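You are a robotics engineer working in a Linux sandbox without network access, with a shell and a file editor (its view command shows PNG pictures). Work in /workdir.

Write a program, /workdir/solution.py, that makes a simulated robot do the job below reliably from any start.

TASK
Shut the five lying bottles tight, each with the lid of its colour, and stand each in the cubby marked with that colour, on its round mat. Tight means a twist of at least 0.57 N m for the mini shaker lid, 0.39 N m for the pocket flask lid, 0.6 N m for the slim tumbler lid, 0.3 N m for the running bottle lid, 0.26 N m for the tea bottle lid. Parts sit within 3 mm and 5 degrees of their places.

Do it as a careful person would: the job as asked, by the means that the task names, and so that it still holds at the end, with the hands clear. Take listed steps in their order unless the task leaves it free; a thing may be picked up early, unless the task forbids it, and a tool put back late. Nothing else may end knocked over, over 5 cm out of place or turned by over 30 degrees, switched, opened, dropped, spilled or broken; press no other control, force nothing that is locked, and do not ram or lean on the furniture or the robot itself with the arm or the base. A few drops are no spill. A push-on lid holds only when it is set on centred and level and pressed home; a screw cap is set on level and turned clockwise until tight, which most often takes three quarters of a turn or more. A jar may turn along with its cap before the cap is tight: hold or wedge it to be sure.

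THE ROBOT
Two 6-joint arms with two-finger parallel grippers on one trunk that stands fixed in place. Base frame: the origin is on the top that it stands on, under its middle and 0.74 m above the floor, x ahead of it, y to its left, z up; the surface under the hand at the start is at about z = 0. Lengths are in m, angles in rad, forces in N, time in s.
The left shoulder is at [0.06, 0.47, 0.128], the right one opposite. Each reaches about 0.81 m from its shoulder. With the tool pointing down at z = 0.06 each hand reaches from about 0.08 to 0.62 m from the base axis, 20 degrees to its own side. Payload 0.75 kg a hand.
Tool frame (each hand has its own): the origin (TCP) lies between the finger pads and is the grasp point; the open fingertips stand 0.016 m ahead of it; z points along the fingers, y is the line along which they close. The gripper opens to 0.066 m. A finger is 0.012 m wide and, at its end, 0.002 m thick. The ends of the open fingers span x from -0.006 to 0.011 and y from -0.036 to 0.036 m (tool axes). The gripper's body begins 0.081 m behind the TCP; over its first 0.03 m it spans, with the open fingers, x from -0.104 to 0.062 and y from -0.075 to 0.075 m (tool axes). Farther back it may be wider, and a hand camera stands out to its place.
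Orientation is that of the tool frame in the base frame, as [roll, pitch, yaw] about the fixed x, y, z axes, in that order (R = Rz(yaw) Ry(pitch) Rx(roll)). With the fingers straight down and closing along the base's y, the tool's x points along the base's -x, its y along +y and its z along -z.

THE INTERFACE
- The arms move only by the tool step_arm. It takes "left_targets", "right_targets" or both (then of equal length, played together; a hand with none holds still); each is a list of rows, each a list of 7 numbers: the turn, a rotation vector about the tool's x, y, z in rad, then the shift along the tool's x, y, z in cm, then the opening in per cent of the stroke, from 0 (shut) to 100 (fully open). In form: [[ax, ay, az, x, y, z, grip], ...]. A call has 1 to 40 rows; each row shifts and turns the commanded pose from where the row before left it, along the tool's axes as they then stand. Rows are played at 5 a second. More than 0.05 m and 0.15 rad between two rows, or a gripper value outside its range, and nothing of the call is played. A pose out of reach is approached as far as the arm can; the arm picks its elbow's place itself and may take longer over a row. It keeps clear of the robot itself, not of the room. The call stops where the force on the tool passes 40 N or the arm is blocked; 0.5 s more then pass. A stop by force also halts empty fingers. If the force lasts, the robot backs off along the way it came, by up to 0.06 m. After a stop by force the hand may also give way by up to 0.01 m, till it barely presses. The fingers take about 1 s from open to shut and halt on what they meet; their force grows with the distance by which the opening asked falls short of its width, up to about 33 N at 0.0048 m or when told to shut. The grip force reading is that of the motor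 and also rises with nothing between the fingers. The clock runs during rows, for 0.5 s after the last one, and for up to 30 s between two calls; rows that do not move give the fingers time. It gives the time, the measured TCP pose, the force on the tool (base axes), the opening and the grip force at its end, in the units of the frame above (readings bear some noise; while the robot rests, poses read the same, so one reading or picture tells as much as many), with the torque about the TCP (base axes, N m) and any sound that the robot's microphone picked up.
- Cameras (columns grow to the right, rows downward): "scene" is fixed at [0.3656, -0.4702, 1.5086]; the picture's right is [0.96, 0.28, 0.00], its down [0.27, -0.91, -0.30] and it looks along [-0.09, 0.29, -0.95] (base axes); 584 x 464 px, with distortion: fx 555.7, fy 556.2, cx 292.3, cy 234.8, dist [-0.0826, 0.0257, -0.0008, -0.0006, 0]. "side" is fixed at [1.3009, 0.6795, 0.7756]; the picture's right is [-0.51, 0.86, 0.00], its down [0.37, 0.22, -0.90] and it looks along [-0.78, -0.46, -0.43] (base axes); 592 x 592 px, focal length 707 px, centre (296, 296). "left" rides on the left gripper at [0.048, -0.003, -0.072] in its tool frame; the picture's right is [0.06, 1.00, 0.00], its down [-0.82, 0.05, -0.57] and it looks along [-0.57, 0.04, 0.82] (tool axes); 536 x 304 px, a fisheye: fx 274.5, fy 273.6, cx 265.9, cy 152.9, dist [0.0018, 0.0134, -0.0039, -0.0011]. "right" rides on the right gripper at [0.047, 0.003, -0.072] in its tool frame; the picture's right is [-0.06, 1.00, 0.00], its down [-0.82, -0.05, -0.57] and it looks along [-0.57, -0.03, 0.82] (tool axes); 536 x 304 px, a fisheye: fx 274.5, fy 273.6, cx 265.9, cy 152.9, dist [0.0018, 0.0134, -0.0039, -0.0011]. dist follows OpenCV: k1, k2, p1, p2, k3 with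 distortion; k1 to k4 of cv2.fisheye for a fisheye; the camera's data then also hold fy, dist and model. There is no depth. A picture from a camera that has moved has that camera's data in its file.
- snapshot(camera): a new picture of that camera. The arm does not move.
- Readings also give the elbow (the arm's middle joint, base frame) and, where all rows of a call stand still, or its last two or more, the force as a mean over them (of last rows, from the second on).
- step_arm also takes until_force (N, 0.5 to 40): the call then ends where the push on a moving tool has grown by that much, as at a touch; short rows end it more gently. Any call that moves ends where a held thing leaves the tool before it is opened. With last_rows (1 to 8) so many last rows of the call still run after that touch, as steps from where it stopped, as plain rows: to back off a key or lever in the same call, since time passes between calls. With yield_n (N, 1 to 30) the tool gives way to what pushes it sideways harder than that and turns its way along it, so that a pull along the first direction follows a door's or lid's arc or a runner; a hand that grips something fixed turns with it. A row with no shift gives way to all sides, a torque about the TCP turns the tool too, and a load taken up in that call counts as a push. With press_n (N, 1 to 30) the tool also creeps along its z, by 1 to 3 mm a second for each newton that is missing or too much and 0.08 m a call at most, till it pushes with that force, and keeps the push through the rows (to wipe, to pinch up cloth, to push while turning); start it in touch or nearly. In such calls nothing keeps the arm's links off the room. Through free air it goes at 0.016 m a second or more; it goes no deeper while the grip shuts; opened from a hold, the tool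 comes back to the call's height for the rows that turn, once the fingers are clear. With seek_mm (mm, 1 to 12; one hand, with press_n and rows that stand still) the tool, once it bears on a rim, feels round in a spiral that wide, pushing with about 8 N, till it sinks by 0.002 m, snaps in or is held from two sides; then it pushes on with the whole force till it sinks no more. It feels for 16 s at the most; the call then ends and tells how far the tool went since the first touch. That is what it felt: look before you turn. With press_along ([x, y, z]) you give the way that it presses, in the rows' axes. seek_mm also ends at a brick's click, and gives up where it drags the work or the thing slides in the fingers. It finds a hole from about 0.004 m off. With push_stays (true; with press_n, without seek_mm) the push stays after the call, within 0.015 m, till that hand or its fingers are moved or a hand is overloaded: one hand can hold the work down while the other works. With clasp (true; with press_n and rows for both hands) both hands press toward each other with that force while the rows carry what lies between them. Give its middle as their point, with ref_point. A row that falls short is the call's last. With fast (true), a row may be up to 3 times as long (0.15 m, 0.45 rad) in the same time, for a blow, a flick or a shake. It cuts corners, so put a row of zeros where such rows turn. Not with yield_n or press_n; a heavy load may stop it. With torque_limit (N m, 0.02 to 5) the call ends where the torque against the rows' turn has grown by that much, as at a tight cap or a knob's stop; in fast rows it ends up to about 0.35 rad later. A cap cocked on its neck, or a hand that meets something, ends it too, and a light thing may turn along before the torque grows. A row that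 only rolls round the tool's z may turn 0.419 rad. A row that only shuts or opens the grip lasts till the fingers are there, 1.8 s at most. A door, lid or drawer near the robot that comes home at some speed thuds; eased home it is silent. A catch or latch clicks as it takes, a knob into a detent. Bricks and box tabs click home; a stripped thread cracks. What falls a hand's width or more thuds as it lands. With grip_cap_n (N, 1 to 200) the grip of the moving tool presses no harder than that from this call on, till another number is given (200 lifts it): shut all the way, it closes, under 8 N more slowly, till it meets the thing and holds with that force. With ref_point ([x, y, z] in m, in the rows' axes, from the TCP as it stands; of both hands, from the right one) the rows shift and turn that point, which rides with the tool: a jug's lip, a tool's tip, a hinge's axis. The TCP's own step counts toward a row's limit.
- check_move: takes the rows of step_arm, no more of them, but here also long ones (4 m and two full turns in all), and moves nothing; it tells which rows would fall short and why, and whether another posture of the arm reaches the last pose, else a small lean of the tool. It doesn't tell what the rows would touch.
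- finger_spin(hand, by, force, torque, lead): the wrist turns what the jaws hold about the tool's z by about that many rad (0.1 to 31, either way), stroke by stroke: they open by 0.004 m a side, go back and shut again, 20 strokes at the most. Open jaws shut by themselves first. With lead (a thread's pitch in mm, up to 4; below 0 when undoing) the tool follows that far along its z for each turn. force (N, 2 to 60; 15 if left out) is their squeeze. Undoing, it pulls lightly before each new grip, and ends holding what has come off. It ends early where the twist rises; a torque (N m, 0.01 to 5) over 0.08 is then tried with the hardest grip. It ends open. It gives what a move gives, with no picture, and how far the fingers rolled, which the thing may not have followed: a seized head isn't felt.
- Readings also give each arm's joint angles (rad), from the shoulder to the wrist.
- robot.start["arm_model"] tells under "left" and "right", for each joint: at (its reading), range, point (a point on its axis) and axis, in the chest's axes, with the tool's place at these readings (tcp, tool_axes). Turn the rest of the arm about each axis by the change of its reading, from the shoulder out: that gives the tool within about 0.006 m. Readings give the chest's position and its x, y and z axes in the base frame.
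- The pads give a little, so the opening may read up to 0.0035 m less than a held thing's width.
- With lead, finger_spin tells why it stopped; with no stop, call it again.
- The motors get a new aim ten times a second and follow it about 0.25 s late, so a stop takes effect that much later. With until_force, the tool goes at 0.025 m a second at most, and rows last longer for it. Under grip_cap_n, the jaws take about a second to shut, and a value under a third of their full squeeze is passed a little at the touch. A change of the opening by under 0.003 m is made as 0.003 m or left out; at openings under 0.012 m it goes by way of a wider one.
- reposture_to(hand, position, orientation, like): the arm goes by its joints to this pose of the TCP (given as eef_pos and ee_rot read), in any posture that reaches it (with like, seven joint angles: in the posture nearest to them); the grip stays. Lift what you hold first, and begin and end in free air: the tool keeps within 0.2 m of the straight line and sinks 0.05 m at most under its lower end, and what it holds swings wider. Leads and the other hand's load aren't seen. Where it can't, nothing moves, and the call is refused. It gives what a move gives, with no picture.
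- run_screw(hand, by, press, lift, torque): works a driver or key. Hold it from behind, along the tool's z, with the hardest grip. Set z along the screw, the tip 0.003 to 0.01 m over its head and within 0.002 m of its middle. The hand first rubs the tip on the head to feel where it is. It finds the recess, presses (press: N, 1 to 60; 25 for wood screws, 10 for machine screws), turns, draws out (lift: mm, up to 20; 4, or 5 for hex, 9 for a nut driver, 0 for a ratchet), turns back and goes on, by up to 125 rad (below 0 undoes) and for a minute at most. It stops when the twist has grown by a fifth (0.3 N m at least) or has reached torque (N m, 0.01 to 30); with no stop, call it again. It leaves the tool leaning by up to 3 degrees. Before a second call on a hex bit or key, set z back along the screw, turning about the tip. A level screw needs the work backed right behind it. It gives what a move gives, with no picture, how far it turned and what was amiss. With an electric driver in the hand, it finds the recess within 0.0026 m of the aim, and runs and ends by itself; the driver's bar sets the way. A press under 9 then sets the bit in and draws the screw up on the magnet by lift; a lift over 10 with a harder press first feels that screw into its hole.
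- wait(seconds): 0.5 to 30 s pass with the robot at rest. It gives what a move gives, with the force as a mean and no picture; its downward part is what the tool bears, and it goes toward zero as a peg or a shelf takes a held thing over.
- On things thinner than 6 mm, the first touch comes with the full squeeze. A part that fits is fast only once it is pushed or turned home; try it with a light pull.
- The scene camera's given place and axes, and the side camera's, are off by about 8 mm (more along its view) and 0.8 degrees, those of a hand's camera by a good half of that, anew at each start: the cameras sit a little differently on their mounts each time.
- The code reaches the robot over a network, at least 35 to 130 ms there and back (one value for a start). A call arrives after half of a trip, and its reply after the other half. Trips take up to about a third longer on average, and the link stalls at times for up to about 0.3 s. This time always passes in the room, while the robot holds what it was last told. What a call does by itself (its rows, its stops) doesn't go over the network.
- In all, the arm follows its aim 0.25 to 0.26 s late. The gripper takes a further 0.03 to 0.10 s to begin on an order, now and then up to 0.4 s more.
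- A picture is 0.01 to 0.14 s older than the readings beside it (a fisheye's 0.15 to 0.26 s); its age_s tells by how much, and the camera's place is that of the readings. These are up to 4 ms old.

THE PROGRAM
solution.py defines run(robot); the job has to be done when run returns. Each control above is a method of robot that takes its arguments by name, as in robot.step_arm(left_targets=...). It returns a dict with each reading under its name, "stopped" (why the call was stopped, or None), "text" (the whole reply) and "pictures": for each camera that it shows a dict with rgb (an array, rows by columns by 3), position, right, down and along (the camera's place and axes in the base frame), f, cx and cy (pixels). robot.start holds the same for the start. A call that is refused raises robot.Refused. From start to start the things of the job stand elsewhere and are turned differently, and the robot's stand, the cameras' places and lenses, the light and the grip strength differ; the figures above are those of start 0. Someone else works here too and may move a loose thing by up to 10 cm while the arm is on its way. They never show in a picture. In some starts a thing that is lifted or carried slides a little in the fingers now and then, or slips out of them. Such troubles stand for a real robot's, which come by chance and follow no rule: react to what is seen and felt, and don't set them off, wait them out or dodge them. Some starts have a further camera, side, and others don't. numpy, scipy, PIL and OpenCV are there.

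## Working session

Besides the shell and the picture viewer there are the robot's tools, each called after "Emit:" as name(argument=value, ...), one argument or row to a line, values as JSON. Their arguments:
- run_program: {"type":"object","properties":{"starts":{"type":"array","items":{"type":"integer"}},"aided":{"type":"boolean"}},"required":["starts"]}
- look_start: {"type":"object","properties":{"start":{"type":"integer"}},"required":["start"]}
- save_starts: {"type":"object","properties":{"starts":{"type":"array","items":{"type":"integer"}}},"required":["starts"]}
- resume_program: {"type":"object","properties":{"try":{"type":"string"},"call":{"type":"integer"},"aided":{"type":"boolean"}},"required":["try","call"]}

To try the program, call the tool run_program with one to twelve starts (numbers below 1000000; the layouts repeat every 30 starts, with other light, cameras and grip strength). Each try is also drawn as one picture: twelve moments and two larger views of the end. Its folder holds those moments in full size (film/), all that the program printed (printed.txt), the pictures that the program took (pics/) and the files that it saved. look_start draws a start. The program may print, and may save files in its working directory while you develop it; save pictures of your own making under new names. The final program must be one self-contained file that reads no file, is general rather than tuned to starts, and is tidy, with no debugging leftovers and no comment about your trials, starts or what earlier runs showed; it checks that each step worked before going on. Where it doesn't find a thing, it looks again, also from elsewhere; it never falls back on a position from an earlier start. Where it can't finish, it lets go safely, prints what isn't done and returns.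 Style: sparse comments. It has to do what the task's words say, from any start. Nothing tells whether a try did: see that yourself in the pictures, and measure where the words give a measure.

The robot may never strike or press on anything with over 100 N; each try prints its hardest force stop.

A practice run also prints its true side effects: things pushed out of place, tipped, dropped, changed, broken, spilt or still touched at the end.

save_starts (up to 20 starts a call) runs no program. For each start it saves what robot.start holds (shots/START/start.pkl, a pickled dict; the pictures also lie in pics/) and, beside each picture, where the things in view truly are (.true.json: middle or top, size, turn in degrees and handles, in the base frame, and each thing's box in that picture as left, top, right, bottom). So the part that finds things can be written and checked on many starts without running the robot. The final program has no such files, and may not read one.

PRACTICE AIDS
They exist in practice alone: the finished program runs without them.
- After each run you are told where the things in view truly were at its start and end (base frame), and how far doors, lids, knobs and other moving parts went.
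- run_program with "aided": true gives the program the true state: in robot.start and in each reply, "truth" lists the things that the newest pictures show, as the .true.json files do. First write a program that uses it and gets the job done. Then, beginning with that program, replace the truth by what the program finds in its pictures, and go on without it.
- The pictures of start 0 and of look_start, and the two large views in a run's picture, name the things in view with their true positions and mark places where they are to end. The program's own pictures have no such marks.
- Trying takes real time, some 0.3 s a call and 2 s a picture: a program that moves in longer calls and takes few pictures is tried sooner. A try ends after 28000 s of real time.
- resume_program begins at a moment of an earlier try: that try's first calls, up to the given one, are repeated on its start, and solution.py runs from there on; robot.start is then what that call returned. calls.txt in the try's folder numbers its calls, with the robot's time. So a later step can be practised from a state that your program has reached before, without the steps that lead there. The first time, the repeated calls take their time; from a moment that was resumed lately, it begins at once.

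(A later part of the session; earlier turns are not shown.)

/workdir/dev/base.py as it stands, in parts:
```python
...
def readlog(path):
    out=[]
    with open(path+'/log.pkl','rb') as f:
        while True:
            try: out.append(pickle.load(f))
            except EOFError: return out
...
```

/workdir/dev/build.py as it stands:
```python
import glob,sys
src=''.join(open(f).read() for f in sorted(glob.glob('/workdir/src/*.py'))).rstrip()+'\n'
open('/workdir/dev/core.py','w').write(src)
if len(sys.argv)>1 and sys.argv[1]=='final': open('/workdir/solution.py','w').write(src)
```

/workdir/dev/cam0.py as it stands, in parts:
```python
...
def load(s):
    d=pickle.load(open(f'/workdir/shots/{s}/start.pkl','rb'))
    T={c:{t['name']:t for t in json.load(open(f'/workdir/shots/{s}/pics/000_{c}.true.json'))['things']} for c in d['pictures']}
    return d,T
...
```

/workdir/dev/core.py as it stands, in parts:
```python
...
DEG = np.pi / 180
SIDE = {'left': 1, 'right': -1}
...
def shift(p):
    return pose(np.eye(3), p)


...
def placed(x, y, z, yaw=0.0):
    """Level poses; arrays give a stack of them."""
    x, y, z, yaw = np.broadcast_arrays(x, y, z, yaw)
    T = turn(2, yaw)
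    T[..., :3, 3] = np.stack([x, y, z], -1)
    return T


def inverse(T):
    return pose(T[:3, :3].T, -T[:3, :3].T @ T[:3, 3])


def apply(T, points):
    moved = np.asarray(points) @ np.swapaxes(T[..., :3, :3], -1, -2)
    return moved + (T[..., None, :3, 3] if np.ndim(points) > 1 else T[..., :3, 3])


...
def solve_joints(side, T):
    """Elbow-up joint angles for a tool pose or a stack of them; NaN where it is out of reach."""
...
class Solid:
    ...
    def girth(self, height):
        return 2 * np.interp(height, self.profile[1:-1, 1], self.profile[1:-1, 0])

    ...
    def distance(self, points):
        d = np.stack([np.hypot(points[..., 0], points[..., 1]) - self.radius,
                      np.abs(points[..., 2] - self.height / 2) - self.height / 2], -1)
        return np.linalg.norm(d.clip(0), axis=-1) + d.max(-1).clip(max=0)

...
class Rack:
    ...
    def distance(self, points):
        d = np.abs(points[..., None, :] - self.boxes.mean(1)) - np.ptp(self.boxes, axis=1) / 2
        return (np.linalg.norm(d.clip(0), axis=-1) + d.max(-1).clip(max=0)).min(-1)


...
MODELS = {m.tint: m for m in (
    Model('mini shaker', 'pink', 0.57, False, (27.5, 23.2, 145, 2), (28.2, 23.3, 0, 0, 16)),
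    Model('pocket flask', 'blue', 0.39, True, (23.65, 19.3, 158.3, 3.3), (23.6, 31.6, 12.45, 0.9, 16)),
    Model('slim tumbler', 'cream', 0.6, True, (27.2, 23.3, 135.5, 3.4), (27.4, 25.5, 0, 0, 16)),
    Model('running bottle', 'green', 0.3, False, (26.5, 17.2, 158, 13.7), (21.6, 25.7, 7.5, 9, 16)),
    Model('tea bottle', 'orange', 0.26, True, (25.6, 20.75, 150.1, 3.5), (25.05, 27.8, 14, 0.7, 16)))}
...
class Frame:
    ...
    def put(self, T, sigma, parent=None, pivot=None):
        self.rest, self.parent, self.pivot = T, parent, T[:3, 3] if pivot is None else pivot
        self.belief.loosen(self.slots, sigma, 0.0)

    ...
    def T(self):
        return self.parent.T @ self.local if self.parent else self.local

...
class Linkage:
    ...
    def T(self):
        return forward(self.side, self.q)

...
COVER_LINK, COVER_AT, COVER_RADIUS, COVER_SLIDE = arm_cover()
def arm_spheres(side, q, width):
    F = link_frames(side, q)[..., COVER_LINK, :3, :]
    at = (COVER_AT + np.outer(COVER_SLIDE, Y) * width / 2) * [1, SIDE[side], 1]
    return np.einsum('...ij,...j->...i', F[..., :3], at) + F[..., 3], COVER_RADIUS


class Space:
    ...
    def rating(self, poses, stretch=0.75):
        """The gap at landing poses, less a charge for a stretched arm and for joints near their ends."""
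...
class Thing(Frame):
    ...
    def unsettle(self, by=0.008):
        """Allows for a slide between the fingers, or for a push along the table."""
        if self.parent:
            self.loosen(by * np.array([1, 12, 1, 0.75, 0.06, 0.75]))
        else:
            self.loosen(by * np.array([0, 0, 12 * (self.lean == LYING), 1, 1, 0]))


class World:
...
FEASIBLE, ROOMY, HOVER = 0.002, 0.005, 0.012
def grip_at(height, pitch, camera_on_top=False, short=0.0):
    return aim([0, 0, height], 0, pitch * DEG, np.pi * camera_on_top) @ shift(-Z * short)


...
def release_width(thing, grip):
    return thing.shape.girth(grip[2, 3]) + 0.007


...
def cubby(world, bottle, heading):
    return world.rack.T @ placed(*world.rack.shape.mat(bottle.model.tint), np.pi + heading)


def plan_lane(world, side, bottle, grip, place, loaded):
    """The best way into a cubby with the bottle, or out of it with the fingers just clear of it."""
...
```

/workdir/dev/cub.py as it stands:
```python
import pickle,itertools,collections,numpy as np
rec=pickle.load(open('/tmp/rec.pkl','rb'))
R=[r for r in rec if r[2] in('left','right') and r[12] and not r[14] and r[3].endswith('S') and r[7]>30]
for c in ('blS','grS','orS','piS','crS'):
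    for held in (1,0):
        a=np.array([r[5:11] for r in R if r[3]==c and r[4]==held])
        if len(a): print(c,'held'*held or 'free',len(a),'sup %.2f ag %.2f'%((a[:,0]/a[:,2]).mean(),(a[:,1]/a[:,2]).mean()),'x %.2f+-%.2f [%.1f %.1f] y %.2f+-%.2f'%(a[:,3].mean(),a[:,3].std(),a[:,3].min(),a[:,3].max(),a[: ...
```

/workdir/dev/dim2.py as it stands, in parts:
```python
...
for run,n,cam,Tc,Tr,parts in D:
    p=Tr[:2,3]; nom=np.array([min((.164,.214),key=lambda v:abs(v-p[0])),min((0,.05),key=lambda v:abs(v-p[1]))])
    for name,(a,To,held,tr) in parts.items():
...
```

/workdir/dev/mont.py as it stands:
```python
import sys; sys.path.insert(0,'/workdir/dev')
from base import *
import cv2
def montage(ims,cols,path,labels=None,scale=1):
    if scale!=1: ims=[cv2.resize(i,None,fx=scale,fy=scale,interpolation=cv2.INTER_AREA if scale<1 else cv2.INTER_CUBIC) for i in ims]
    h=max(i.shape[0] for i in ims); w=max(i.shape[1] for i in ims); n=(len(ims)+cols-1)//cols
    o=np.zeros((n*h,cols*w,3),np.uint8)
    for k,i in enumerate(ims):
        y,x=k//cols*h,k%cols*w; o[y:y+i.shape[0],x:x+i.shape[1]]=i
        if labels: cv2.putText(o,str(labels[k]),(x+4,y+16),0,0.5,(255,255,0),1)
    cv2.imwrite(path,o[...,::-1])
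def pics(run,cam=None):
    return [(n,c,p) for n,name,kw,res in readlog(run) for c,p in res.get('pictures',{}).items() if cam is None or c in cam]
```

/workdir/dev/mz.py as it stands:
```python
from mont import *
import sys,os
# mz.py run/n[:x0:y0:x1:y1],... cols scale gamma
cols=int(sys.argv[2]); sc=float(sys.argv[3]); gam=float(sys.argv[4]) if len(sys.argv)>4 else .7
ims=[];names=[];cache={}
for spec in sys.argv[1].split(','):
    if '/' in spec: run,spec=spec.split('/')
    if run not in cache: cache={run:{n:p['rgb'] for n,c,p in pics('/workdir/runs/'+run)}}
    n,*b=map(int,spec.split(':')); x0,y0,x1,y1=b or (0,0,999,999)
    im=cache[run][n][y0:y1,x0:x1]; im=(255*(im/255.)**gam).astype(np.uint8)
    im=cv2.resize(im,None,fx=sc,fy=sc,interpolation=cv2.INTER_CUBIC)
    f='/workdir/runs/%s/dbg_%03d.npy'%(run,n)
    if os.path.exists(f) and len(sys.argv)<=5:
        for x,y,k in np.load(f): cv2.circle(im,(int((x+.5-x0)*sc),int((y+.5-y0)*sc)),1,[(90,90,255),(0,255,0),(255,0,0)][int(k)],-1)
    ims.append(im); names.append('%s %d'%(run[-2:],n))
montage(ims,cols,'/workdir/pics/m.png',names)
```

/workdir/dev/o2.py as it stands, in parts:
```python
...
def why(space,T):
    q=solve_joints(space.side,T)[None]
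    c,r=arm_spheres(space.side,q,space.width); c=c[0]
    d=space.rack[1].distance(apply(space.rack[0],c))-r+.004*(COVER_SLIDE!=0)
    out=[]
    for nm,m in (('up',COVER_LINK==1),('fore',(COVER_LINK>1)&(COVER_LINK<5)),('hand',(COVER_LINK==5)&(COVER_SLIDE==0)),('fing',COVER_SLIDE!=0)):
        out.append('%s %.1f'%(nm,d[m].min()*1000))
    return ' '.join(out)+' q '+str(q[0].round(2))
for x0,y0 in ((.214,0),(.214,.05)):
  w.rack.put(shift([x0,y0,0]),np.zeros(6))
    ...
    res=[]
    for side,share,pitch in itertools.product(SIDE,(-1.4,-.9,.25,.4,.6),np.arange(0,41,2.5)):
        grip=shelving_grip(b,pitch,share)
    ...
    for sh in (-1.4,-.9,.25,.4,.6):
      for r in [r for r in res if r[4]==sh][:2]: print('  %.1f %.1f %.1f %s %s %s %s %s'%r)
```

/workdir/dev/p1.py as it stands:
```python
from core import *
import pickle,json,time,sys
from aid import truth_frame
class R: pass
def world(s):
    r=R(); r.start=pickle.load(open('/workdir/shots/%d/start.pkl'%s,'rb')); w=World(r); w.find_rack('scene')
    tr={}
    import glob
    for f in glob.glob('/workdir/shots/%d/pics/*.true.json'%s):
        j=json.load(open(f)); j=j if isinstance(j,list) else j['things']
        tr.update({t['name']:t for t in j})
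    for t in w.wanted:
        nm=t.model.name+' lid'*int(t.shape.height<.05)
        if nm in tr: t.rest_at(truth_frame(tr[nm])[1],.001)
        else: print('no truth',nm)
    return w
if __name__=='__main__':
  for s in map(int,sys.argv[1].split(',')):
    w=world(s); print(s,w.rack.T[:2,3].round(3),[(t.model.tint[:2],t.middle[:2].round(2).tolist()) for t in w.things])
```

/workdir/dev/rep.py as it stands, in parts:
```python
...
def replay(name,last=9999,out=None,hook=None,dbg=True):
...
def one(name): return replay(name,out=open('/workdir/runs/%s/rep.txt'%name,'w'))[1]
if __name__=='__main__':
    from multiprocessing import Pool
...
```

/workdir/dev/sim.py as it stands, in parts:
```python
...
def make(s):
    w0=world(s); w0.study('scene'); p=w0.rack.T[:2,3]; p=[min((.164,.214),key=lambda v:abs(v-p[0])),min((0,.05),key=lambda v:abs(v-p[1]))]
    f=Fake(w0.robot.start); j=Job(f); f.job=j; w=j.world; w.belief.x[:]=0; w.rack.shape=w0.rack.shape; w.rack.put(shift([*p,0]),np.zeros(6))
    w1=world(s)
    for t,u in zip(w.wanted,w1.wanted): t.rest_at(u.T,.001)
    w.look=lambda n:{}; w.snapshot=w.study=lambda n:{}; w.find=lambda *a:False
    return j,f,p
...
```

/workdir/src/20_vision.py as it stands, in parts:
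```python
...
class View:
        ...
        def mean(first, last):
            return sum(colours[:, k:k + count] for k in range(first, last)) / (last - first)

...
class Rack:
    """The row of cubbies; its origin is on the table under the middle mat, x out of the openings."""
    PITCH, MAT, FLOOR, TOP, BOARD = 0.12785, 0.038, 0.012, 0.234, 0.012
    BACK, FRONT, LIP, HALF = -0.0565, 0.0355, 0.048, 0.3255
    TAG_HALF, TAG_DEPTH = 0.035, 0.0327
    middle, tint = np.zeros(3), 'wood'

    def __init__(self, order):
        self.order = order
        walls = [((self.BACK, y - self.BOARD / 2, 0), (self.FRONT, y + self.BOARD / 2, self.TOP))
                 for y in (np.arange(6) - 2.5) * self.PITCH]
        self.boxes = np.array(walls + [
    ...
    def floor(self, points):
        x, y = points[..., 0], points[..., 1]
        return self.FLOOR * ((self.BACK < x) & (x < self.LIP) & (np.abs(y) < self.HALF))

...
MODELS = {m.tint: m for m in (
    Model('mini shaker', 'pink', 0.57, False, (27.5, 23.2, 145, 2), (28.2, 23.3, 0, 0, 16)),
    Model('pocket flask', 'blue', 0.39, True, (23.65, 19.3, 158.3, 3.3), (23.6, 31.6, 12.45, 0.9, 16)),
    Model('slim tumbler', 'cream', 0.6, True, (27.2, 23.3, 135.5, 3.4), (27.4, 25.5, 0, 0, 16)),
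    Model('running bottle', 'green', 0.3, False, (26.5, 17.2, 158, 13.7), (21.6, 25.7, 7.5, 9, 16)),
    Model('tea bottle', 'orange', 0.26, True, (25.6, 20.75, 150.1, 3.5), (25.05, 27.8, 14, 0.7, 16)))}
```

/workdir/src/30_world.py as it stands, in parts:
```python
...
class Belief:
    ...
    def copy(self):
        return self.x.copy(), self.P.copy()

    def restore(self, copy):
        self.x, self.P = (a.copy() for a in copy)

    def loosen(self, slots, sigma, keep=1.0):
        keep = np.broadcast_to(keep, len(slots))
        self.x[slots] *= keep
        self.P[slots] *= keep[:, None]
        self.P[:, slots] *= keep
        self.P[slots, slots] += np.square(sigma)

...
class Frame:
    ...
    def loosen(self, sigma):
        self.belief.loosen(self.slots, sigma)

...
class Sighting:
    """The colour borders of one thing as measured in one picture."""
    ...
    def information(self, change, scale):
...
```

```bash
cd /workdir && python3 - <<'E'
def sub(p,a,b):
    s=open(p).read(); assert s.count(a)==1,(p,a,s.count(a)); open(p,'w').write(s.replace(a,b))
p='src/20_vision.py'
sub(p,"(27.5, 23.2, 145, 2), (28.2, 23.3, 0, 0, 16)","(27.9, 23.2, 145, 2), (28.4, 23.3, 0, 0, 16.1)")
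sub(p,"(23.65, 19.3, 158.3, 3.3), (23.6, 31.6, 12.45, 0.9, 16)","(23.9, 19.3, 158.3, 3.3), (23.8, 31.6, 12.55, 0.8, 16.2)")
sub(p,"(27.2, 23.3, 135.5, 3.4), (27.4, 25.5, 0, 0, 16)","(27.45, 23.3, 135.5, 3.4), (27.75, 25.5, 0, 0, 16.6)")
sub(p,"(26.5, 17.2, 158, 13.7), (21.6, 25.7, 7.5, 9, 16)","(26.4, 17.2, 158, 13.7), (21.6, 25.7, 7.5, 9, 16.1)")
sub(p,"(25.6, 20.75, 150.1, 3.5), (25.05, 27.8, 14, 0.7, 16)","(25.9, 20.75, 150.1, 3.5), (25.4, 27.8, 14.25, 0.6, 16.6)")
sub(p,"0.12785, 0.038, 0.012, 0.234, 0.012","0.128, 0.038, 0.012, 0.2335, 0.012")
sub(p,"-0.0565, 0.0355, 0.048, 0.3255","-0.0565, 0.0353, 0.048, 0.326")
E
sed -i 's/(\.164,\.214)/(.1635,.2135)/g' dev/rep.py dev/dim2.py dev/sim.py; python3 dev/build.py; cd dev; export OMP_NUM_THREADS=1; python3 rep.py 021_start3,021_start5,021_start7,021_start8,021_start9,021_start10 > /tmp/rep.txt; python3 cub.py;  python3 - <<'E'
import pickle,itertools,numpy as np
rec=pickle.load(open('/tmp/rec.pkl','rb'))
R=[r for r in rec if r[2] in('left','right') and r[12] and not r[14] and r[3].endswith('S') and r[7]>30]
for k,g in itertools.groupby(R,lambda r:(r[0],r[3])):
    print(k[0][4:],k[1],' '.join('%s%.1f'%('*'*r[4],r[8]) for r in g))
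E
```

```text
blS held 5 sup 0.89 ag 0.03 x 0.26+-0.50 [-0.5 1.0] y 0.18+-0.40
blS free 10 sup 0.95 ag 0.01 x 0.77+-0.64 [-0.0 1.7] y -0.07+-0.19
grS held 12 sup 0.86 ag 0.02 x 0.72+-0.25 [0.2 1.1] y 0.17+-0.38
grS free 10 sup 0.83 ag 0.01 x 0.10+-0.36 [-0.5 0.8] y -0.16+-0.36
orS held 24 sup 0.90 ag 0.02 x 0.51+-0.51 [-0.4 1.3] y 0.22+-0.27
orS free 27 sup 0.92 ag 0.04 x 0.35+-0.33 [-0.3 1.4] y 0.09+-0.20
piS held 16 sup 0.83 ag 0.03 x -0.46+-0.92 [-1.6 2.1] y 0.13+-0.31
piS free 25 sup 0.91 ag 0.00 x -0.60+-0.40 [-1.4 0.3] y 0.22+-0.32
crS held 16 sup 0.96 ag 0.00 x -1.29+-0.52 [-2.3 -0.2] y -0.04+-0.36
crS free 30 sup 0.96 ag 0.00 x -0.35+-0.69 [-1.5 0.9] y -0.04+-0.37
start3 grS *0.7 *0.8 -0.1 0.1
start3 blS -0.0 0.1
start3 orS *0.7 -0.0 -0.0
start3 crS *-0.9 -0.5 -0.6 -0.9 *-2.0 -1.5 -1.2
start3 piS *-1.3 -1.2 -0.3
start5 blS *0.2 -0.0 0.1
start5 grS *0.5 *0.8 0.5 0.2
start5 piS *-0.3 -0.4 -0.4
start5 orS *0.6 *1.0 *0.8 0.6 0.4
start5 crS *-1.7 -0.3 -0.6 -1.0 *-2.3 -0.4 -0.1
start7 blS *-0.0 *1.0 1.7 1.7
start7 grS *0.8 *0.9 *1.0 *1.1 0.2 0.8
start7 crS *-0.8 *-1.8 *-1.5 -0.7 -1.0 -0.9 *-1.7 -1.4 -1.3
start7 orS *1.3 1.4 1.2
start7 piS *-0.3 -0.6 -0.7 -0.7 *-0.8 *-1.0 -0.8 -0.8 -0.9 *2.1 *1.2 -1.4 -1.0
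start8 orS *-0.3 *0.3 *0.3 *0.2 0.2 0.3 0.2 -0.1 0.3 0.4 0.2 *0.2 *-0.3 *0.8 *-0.4 0.3 0.3 0.3 0.4 0.4 0.5 0.2
start9 piS *-0.1 *-1.2 -0.1 -0.6 -0.6 *-0.9 *-1.6 -0.2 0.3
start9 orS *0.1 *-0.1 *1.3 *0.6 -0.3 0.3 0.5 *0.1 *0.3 *1.0 0.2 0.5
start9 crS *-0.2 0.9 0.5 0.0 *-1.3 -0.2 -0.4 -0.8 *-1.3 0.2 0.7
start9 grS *0.3 *0.7 *0.2 -0.0 0.1
start9 blS *0.6 0.9 1.1
start10 blS *-0.5 1.1 1.0
start10 piS *-0.3 *-1.1 *-0.5 -0.9 -1.2 -0.9 *-0.6 0.0 -0.4 -0.5 *-0.7 -0.5 -0.1
start10 orS *0.7 *1.3 *1.3 *0.5 0.3 0.5
start10 grS *0.7 -0.5 -0.3
start10 crS *-0.8 *-0.7 *-1.4 *-1.3 0.2 -0.5 -0.8 *-1.1 0.2 0.5 0.6 0.8
```

```bash
cd /workdir/dev && cat > j1.py <<'E'
from rep import *
def gather(name):
    out=[]; _study=World.study; ctx={}
    def hook(n,cam,w,truth): ctx.update(n=n,truth=truth)
    def study(w,cam):
        S=_study(w,cam)
        for b in w.bottles.values():
            tr=ctx['truth'].get(b.name)
            if cam in SIDE and tr and b.capped and b in S and not b.parent and w.floor(b.middle) and S[b].support>30 and w.rack in S:
                p=w.rack.T[:2,3]; nom=np.array([min((.1635,.2135),key=lambda v:abs(v-p[0])),min((0,.05),key=lambda v:abs(v-p[1]))])
                err=lambda:((inverse(w.rack.T)@b.T)[:2,3]+nom-tr['centre'][:2])*1000
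                res=[err()]; M=Sighting.MISFIT
                for rot,tra,mis in ((0,0,1),(.3,1,1),(.3,1,.2),(1,3,.2),(0,0,.2)):
                    sv=w.belief.copy(); Sighting.MISFIT=M*mis; b.unsettle(.002); w.cameras[cam].loosen([rot*DEG]*3+[tra/1000]*3)
                    for _ in range(1):
                        P=w.belief.P.copy(); x0=w.belief.x.copy()
                        ss=[Sighting(w.views[cam],w.cameras[cam],t,w.scenery,4) for t in (w.rack,b)]; ch=np.zeros(len(x0))
                        for it in range(4):
                            H,g=map(sum,zip(*[s.information(ch,1) for s in ss])); ch=np.linalg.solve(np.eye(len(x0))+P@H,P)@g
                        w.belief.x=x0+ch
                    res.append(err()); w.belief.restore(sv); Sighting.MISFIT=M
                out.append((name,ctx['n'],b.model.tint,np.linalg.norm((w.arms[cam].T-b.T)[:2,3]),np.array(res)))
        return S
    World.study=study; replay(name,hook=hook,dbg=False); World.study=_study
    return out
if __name__=='__main__':
    from multiprocessing import Pool
    D=sum(Pool(2).map(gather,sys.argv[1].split(','),1),[]); pickle.dump(D,open('/tmp/j.pkl','wb')); np.set_printoptions(precision=2)
    for c in MODELS:
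        a=np.array([d[4] for d in D if d[2]==c]); print(c,len(a),'x',a[:,:,0].mean(0),a[:,:,0].std(0),'y',a[:,:,1].std(0))
    for lo,hi in ((0,.03),(.03,.045),(.045,.07),(.07,1)):
        a=np.array([d[4] for d in D if lo<d[3]<hi]); print(lo,len(a),'rms x',np.sqrt((a[:,:,0]**2).mean(0)),'max',np.abs(a[:,:,0]).max(0))
E
OMP_NUM_THREADS=1 python3 j1.py 021_start3,021_start5,021_start7,021_start8,021_start9,021_start10
```

```text
pink 25 x [-0.6  -0.53 -0.46 -0.18  0.22 -0.31] [0.4  0.51 0.55 0.59 0.73 0.52] y [0.32 0.31 0.31 0.32 0.36 0.3 ]
blue 10 x [0.77 0.95 0.95 0.73 0.7  0.77] [0.64 0.61 0.68 0.77 0.88 0.68] y [0.19 0.24 0.23 0.23 0.24 0.23]
cream 30 x [-0.35 -0.44 -0.59 -0.56 -0.68 -0.42] [0.69 0.73 0.7  0.66 0.69 0.66] y [0.37 0.37 0.36 0.37 0.35 0.37]
green 10 x [0.1  0.24 0.41 0.46 1.07 0.28] [0.36 0.41 0.43 0.47 0.67 0.43] y [0.36 0.37 0.38 0.38 0.39 0.35]
orange 27 x [0.35 0.49 0.58 0.58 0.86 0.43] [0.33 0.4  0.39 0.39 0.4  0.4 ] y [0.2  0.22 0.22 0.22 0.25 0.21]
0 16 rms x [0.67 0.76 0.83 0.76 0.85 0.71] max [1.03 1.25 1.26 1.17 1.38 1.04]
0.03 16 rms x [0.62 0.73 0.81 0.8  0.93 0.66] max [1.2  1.29 1.39 1.72 1.96 1.24]
0.045 41 rms x [0.71 0.73 0.76 0.69 1.01 0.61] max [1.69 1.72 1.76 1.74 2.02 1.65]
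0.07 29 rms x [0.71 0.86 0.89 0.86 0.98 0.82] max [1.71 1.83 2.06 1.95 2.01 1.83]
```

```bash
cd /workdir && python3 - <<'E'
def sub(p,a,b):
    s=open(p).read(); assert s.count(a)==1,(p,a,s.count(a)); open(p,'w').write(s.replace(a,b))
p='src/20_vision.py'
sub(p,"(27.9, 23.2, 145, 2), (28.4, 23.3, 0, 0, 16.1)","(27.7, 23.2, 145, 2), (28.3, 23.3, 0, 0, 16)")
sub(p,"12.55, 0.8, 16.2)","12.55, 0.8, 16.5)")
sub(p,"25.5, 0, 0, 16.6)","25.5, 0, 0, 16.4)")
sub(p,"14.25, 0.6, 16.6)","14.25, 0.6, 16.7)")
E
python3 dev/build.py; for r in 3 5 7 9 10; do grep -h "  off \|STEP shelve" runs/021_start$r/debug.txt | uniq | sed 's/^[0-9]* *//; s/off ..S //; s/held /*/; s/\[ */[/; s/  */ /g' | tr '\n' ' ' | sed 's/STEP shelve/\n/g'; done; cd dev; sed -i 's/(.214,0),(.214,.05)/(.2135,0),(.2135,.05),(.1635,.05)/; s/+.004\*(COVER_SLIDE!=0)//; s/(-1.4,-.9,.25,.4,.6)/(-3,-2.2,-1.4,-.9,.25,.4,.6)/g; s/for tint in (.orange.,.blue.)/for tint in ("orange",)/; s/np.arange(0,41,2.5)/np.arange(0,46,2.5)/; s/\[:2\]: print/[:1]: print/' o2.py; echo; OMP_NUM_THREADS=1 python3 o2.py
```

```text
 grS r 236.5  *[2. 0.7] *[-0.9 -0.4]  [-1.5 -0.2]  [-1.2 -0.3] 
 blS r 462.8  *[0.3 -0.1]  [1.1 -0. ]  [1.1 -0.1] 
 orS r 677.6  *[-0.8 -0. ]  [-0.6 -0.2]  [-0.7 -0.5] 
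 crS l 881.4  *[0.4 0.6]  [1.7 0.9] *[-0.3 -1.1]  [0.7 -0.5]  [1. -0.3] 
 piS l 1108.2  *[0. -0.4]  [-1.2 0.4]  [-0.2 0.5] 
 blS r 208.6  *[0.2 0.2]  [0.9 -0. ]  [1.1 0. ] 
 grS r 421.6  *[-1.4 -0.4] *[1.2 0.4]  [1.3 0.2]  [1.1 0. ] 
 piS l 661.4  *[1. 0.1]  [0.7 0.8]  [0.7 0.7] 
 orS r 848.5  *[-1. -1.3] *[1.1 2.1] *[-0.2 1.2]  [-0. 1.4]  [-0.1 0.9] 
 crS l 1076.3  *[0. 0.8]  [1.6 0.6] *[-0.7 0. ]  [1.6 -0.1]  [1.9 0.1] 
 blS r 211.2  *[1.6 1.6] *[-0.1 0.7]  [0.1 0.2]  [0.2 -0. ] 
 grS r 434.4  *[1.4 0.9] *[-2. -0.1] *[1.7 0.6] *[1. -0.2]  [0.8 -0.2]  [1.5 -0.4] 
 crS l 681.2  *[-1.4 -1. ] *[2.7 -0.2] *[0.4 0.4]  [1.9 0.5] *[-1.4 -0.3]  [-0.4 0. ]  [-0.3 0.3] 
 orS r 910.8  *[0.4 0.6]  [0.9 -0.1]  [0.9 -0.6] 
 piS l 1114.3  *[-0.9 -0.9]  [-1.6 0.2] *[1.3 -1.6] *[0.6 0.7]  [-0.4 3.1] *[1.6 -3.4] *[1.2 -1.1]  [-1.2 -1.1]  [-0.8 -1. ] 
 piS l 184.3  *[1.8 -1.9] *[-0.5 0.1]  [-1.1 1.3] *[2.9 -2.9] *[0.2 0.3]  [-0.1 0.8]  [0.5 0.7] 
 orS l 422.1  *[-2.2 1.1] *[2.6 -4.6] *[-0.8 1.6] *[0.9 1.5]  [-0.5 1.9] *[-1.7 -2.4] *[2. -2.1] *[0.5 -1.8]  [-0.1 -0.9]  [0.1 -0.7] 
 crS l 655.9  *[-0.5 0.9]  [1.9 1.5] *[-0.5 -0.5]  [1.9 0.2] *[-2. -0.9]  [0.3 -0.2]  [0.5 0. ] 
 grS r 932.5  *[1. 2.4] *[0.1 -1.4] *[0.5 0.8]  [1.2 0.3]  [1. 0.2] 
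 blS r 1171.8  *[0.3 0. ]  [1.3 -0. ]  [1.2 -0. ] 
 blS r 200.5  *[-0.7 -0.1]  [0.1 -0.3]  [0.3 -0.1] 
 piS l 402.9  *[-2.4 -0.1] *[2.5 -1.6] *[0. 1.2]  [-1.5 1.7] *[0.8 -2. ]  [1.4 -1.9] *[0.9 -0.5]  [1.7 -0. ]  [2.4 0.2] 
 orS l 628.2  *[0.8 -2.1] *[1.1 1.5] *[-3.5 -0.2] *[-1.3 0.9]  [-1.1 1.2]  [-1.1 1.4] 
 grS r 842.7  *[0.3 -0.1]  [1.1 -0.4]  [1.3 -0.7] 
 crS l 1044.1  *[-1.5 -0.5] *[0.9 1. ] *[2.2 -0.9] *[-0.3 0.1]  [3.4 1.3] *[-1.7 -1.1]  [0.5 -0.8] 
0.2135 0 orange
  2.6 2.6 5.4 r -2.2 42.5 0.0 up 8.9 fore 3.7 hand 11.6 fing 2.6 q [0.99 0.85 0.9  0.7  1.85 1.03]
  0.7 -1.5 -0.5 r -1.4 32.5 -3.0 up 3.2 fore 2.4 hand 10.9 fing 0.7 q [0.95 0.88 0.86 0.87 1.93 1.1 ]
  0.1 -4.1 -3.7 r -0.9 30.0 -3.0 up 1.7 fore 2.5 hand 3.8 fing 0.7 q [0.95 0.89 0.83 0.91 1.97 1.13]
  0.2 0.3 1.8 r 0.25 30.0 -4.5 up 10.2 fore 19.2 hand 2.7 fing 0.2 q [0.94 0.85 0.8  0.95 2.   1.21]
  0.3 -5.9 -8.4 r 0.4 25.0 -4.5 up 4.5 fore 10.3 hand 9.0 fing 0.4 q [0.93 0.88 0.78 1.03 2.03 1.23]
0.2135 0.05 orange
  2.6 2.6 6.1 l -3 40.0 0.0 up 11.5 fore 11.5 hand 14.6 fing 2.6 q [0.93 0.73 1.23 0.68 1.75 0.86]
  2.6 2.6 6.1 l -2.2 42.5 0.0 up 19.2 fore 26.0 hand 11.6 fing 2.6 q [0.94 0.68 1.22 0.65 1.77 0.9 ]
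  2.6 2.5 4.0 l -1.4 30.0 0.0 up 5.8 fore 19.8 hand 14.5 fing 2.6 q [0.9  0.76 1.12 0.82 1.94 0.93]
  1.7 2.1 4.8 l -0.9 27.5 1.5 up 6.8 fore 24.6 hand 8.1 fing 1.7 q [0.89 0.75 1.12 0.86 1.96 0.96]
  3.1 3.8 3.6 l 0.25 27.5 0.0 up 9.8 fore 37.1 hand 5.2 fing 3.1 q [0.9  0.73 1.05 0.89 2.04 1.03]
  1.7 3.3 3.7 l 0.4 25.0 1.5 up 9.5 fore 37.2 hand 9.2 fing 2.2 q [0.88 0.73 1.06 0.93 2.04 1.04]
  0.4 1.5 1.6 l 0.6 17.5 4.5 up 5.7 fore 30.3 hand 17.5 fing 0.4 q [0.86 0.74 1.12 1.04 2.04 1.05]
0.1635 0.05 orange
  2.6 2.6 5.9 l -3 45.0 0.0 up 3.2 fore 30.7 hand 8.4 fing 2.6 q [1.04 0.6  1.42 0.65 1.59 0.89]
  2.6 2.6 5.5 l -2.2 40.0 0.0 up 2.8 fore 39.8 hand 14.6 fing 2.6 q [1.01 0.61 1.38 0.71 1.68 0.9 ]
  0.8 1.7 4.3 l -1.4 32.5 1.5 up 1.8 fore 43.6 hand 10.9 fing 1.7 q [0.98 0.62 1.35 0.82 1.78 0.92]
  0.8 0.9 4.3 l -0.9 27.5 3.0 up 1.9 fore 45.9 hand 8.1 fing 0.8 q [0.96 0.63 1.35 0.89 1.82 0.94]
  3.1 2.5 3.8 l 0.25 27.5 0.0 up 3.2 fore 57.1 hand 5.2 fing 3.1 q [0.97 0.61 1.26 0.9  1.92 1.  ]
  1.7 3.3 4.3 l 0.4 25.0 1.5 up 3.9 fore 57.4 hand 9.2 fing 2.2 q [0.96 0.61 1.27 0.94 1.92 1.01]
  1.3 2.2 3.8 l 0.6 20.0 3.0 up 2.3 fore 53.8 hand 14.8 fing 1.3 q [0.94 0.63 1.3  1.01 1.94 1.01]
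```

```bash
cd /workdir/dev && cat > o3.py <<'E'
from sim import *
import core
j,f,p=make(1); w=j.world
for t in w.wanted: t.found=False
def why(space,T):
    q=solve_joints(space.side,T)[None]
    c,r=arm_spheres(space.side,q,space.width); c=c[0]
    d=space.rack[1].distance(apply(space.rack[0],c))-r
    out=[]
    for nm,m in (('up',COVER_LINK==1),('fore',(COVER_LINK>1)&(COVER_LINK<5)),('hand',(COVER_LINK==5)&(COVER_SLIDE==0)),('fing',COVER_SLIDE!=0)):
        out.append('%s %.1f'%(nm,d[m].min()*1000))
    return ' '.join(out)+' q3 %.2f q5 %.2f'%(q[0,2],q[0,4])
core.release_width=lambda t,g:t.shape.girth(g[2,3])+.006
for x0,y0 in ((.2135,0),(.2135,.05),(.1635,.05)):
  w.rack.put(shift([x0,y0,0]),np.zeros(6))
  for tint in w.rack.shape.order:
   for short in (.006,.010):
    b=w.bottles[tint]; b.shape=b.model.shut
    headings=np.arange(-12,13,1.5)*DEG
    places = placed(0, 0, np.array([[0], [HOVER]])) @ cubby(w, b, headings)
    res=[]
    for side,share,pitch in itertools.product(SIDE,(.25,.4,.6),np.arange(0,33,2.5)):
        grip=grip_at(b.model.seat + share * b.model.skirt + 0.004 * (pitch > 20), pitch, True, short)
        space=w.space(side,[b],core.release_width(b,grip),(inverse(grip),b.shape))
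        sc=space.rating(places@grip).min(0)
        for k in np.argsort(-sc)[:2]:
          h=headings[k]
          if sc[k]>-.001: res.append((sc[k],side,share,pitch,h,grip,space))
    res.sort(key=lambda r:-r[0]); R=[]
    for sc,side,share,pitch,h,grip,space in res[:8]:
            pl=cubby(w,b,h)
            R.append((sc*1000,plan_lane(w,side,b,grip,pl,False)[0]*1000,plan_lane(w,side,b,grip,shift(Z*HOVER)@pl,True)[0]*1000,side[0],share,pitch,round(h/DEG,1),why(space,pl@grip)))
    R.sort(key=lambda r:-min(r[:3]))
    print(x0,y0,tint[:2],short,'%.1f %.1f %.1f %s %s %s %s %s'%R[0] if R else '')
E
OMP_NUM_THREADS=1 python3 o3.py
```

```text
0.2135 0 bl 0.006 2.1 5.4 5.9 r 0.25 20.0 -3.0 up 112.2 fore 67.2 hand 14.7 fing 3.4 q3 1.83 q5 2.06
0.2135 0 bl 0.01 1.4 3.6 5.9 r 0.25 20.0 -6.0 up 114.1 fore 69.3 hand 18.4 fing 1.4 q3 1.84 q5 2.05
0.2135 0 gr 0.006 6.5 8.8 9.2 r 0.25 20.0 -1.5 up 69.6 fore 52.6 hand 14.6 fing 6.5 q3 1.43 q5 2.05
0.2135 0 gr 0.01 6.2 9.8 9.0 r 0.25 20.0 -1.5 up 68.7 fore 53.4 hand 18.5 fing 6.6 q3 1.41 q5 2.06
0.2135 0 or 0.006 0.9 -5.6 -8.8 r 0.25 25.0 -4.5 up 4.1 fore 8.8 hand 7.8 fing 0.9 q3 0.79 q5 2.03
0.2135 0 or 0.01 0.7 -4.9 -7.8 r 0.25 27.5 -4.5 up 5.3 fore 12.6 hand 9.0 fing 0.7 q3 0.77 q5 2.02
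0.2135 0 pi 0.006 0.7 4.0 6.3 l 0.25 20.0 0.0 up 64.3 fore 45.1 hand 14.4 fing 0.7 q3 1.42 q5 2.05
0.2135 0 pi 0.01 1.4 5.6 7.1 l 0.25 20.0 0.0 up 63.4 fore 46.1 hand 18.2 fing 1.4 q3 1.41 q5 2.06
0.2135 0 cr 0.006 1.2 3.9 6.7 l 0.25 22.5 0.0 up 107.8 fore 60.6 hand 11.0 fing 1.2 q3 1.83 q5 2.01
0.2135 0 cr 0.01 1.9 6.6 8.3 l 0.4 20.0 0.0 up 104.2 fore 60.8 hand 18.3 fing 1.9 q3 1.81 q5 2.05
0.2135 0.05 bl 0.006 3.5 6.6 7.0 r 0.25 20.0 -1.5 up 133.2 fore 64.0 hand 14.8 fing 4.3 q3 1.69 q5 2.06
0.2135 0.05 bl 0.01 3.0 6.4 8.1 r 0.25 20.0 -3.0 up 134.7 fore 66.3 hand 18.6 fing 3.3 q3 1.69 q5 2.06
0.2135 0.05 gr 0.006 6.5 8.6 8.4 r 0.25 20.0 -1.5 up 59.6 fore 39.6 hand 14.6 fing 6.5 q3 1.21 q5 2.06
0.2135 0.05 gr 0.01 5.5 8.6 9.9 r 0.25 20.0 -3.0 up 61.5 fore 42.1 hand 18.4 fing 5.5 q3 1.22 q5 2.05
0.2135 0.05 or 0.006 3.3 3.8 3.6 l 0.25 27.5 0.0 up 9.8 fore 37.1 hand 5.2 fing 3.6 q3 1.05 q5 2.04
0.2135 0.05 or 0.01 2.7 4.7 5.2 l 0.25 27.5 1.5 up 10.5 fore 39.8 hand 9.1 fing 2.7 q3 1.06 q5 2.02
0.2135 0.05 pi 0.006 0.7 3.0 5.9 l 0.25 25.0 0.0 up 51.8 fore 61.3 hand 7.5 fing 0.7 q3 1.61 q5 2.00
0.2135 0.05 pi 0.01 1.4 6.2 7.6 l 0.25 20.0 0.0 up 43.8 fore 56.1 hand 18.2 fing 1.4 q3 1.59 q5 2.05
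0.2135 0.05 cr 0.006 1.2 4.4 6.8 l 0.25 20.0 0.0 up 73.6 fore 59.4 hand 15.4 fing 1.2 q3 1.93 q5 2.04
0.2135 0.05 cr 0.01 1.9 6.6 8.1 l 0.25 20.0 0.0 up 73.0 fore 61.5 hand 18.8 fing 1.9 q3 1.92 q5 2.05
0.1635 0.05 bl 0.006 5.7 9.7 11.9 r 0.25 12.5 0.0 up 136.5 fore 70.5 hand 23.8 fing 5.7 q3 1.85 q5 2.05
0.1635 0.05 bl 0.01 7.2 11.5 13.2 r 0.25 12.5 0.0 up 136.1 fore 72.8 hand 27.7 fing 7.3 q3 1.84 q5 2.06
0.1635 0.05 gr 0.006 8.2 12.2 14.2 r 0.25 10.0 0.0 up 65.8 fore 45.6 hand 26.7 fing 8.2 q3 1.38 q5 2.05
0.1635 0.05 gr 0.01 9.7 13.9 15.8 r 0.25 10.0 0.0 up 64.2 fore 46.0 hand 30.7 fing 9.7 q3 1.37 q5 2.06
0.1635 0.05 or 0.006 2.7 3.3 5.8 l 0.25 27.5 1.5 up 5.3 fore 58.6 hand 5.2 fing 2.7 q3 1.28 q5 1.90
0.1635 0.05 or 0.01 2.7 4.3 5.4 l 0.25 27.5 1.5 up 4.8 fore 59.8 hand 9.1 fing 2.7 q3 1.27 q5 1.91
0.1635 0.05 pi 0.006 2.6 6.2 8.7 l 0.25 7.5 0.0 up 27.0 fore 57.0 hand 31.6 fing 2.7 q3 1.78 q5 2.06
0.1635 0.05 pi 0.01 3.2 8.1 10.3 l 0.25 10.0 0.0 up 28.6 fore 60.8 hand 31.7 fing 3.2 q3 1.76 q5 2.05
0.1635 0.05 cr 0.006 2.6 6.9 9.1 l 0.25 10.0 0.0 up 52.9 fore 68.1 hand 31.3 fing 2.6 q3 2.11 q5 2.04
0.1635 0.05 cr 0.01 3.7 8.5 10.3 l 0.25 10.0 0.0 up 52.5 fore 69.9 hand 34.6 fing 3.7 q3 2.09 q5 2.05
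```

```bash
cd /workdir/dev && python3 - <<'E'
from base import readlog
for n,k,kw,res in readlog('/workdir/runs/021_start3'):
    if k=='snapshot' and kw['camera']=='right' and n<160: print(n,round(last['right_width']*1000,1),end='; ')
    if 'right_width' in res: last=res
E
python3 mz.py 021_start3/12,26,114,127 2 1.7 0.5 x 2>&1 | tail -1
```

```text
12 66.0; 14 66.0; 16 66.0; 20 66.0; 22 66.0; 24 66.0; 30 42.8; 58 42.8; 60 42.8; 66 42.8; 115 65.7; 117 65.7; 120 65.7; 125 42.2; 127 42.2; 129 42.2; 131 42.2; 133 42.2; 142 42.2; 147 50.2; 149 50.2; 153 66.0; 155 66.0; 158 66.0; KeyError: 26
```

```bash
cd /workdir/dev && python3 mz.py 021_start3/12,30,22,125 2 1.7 0.5 x 2>&1 | tail -1
```

```text
(no output)
```

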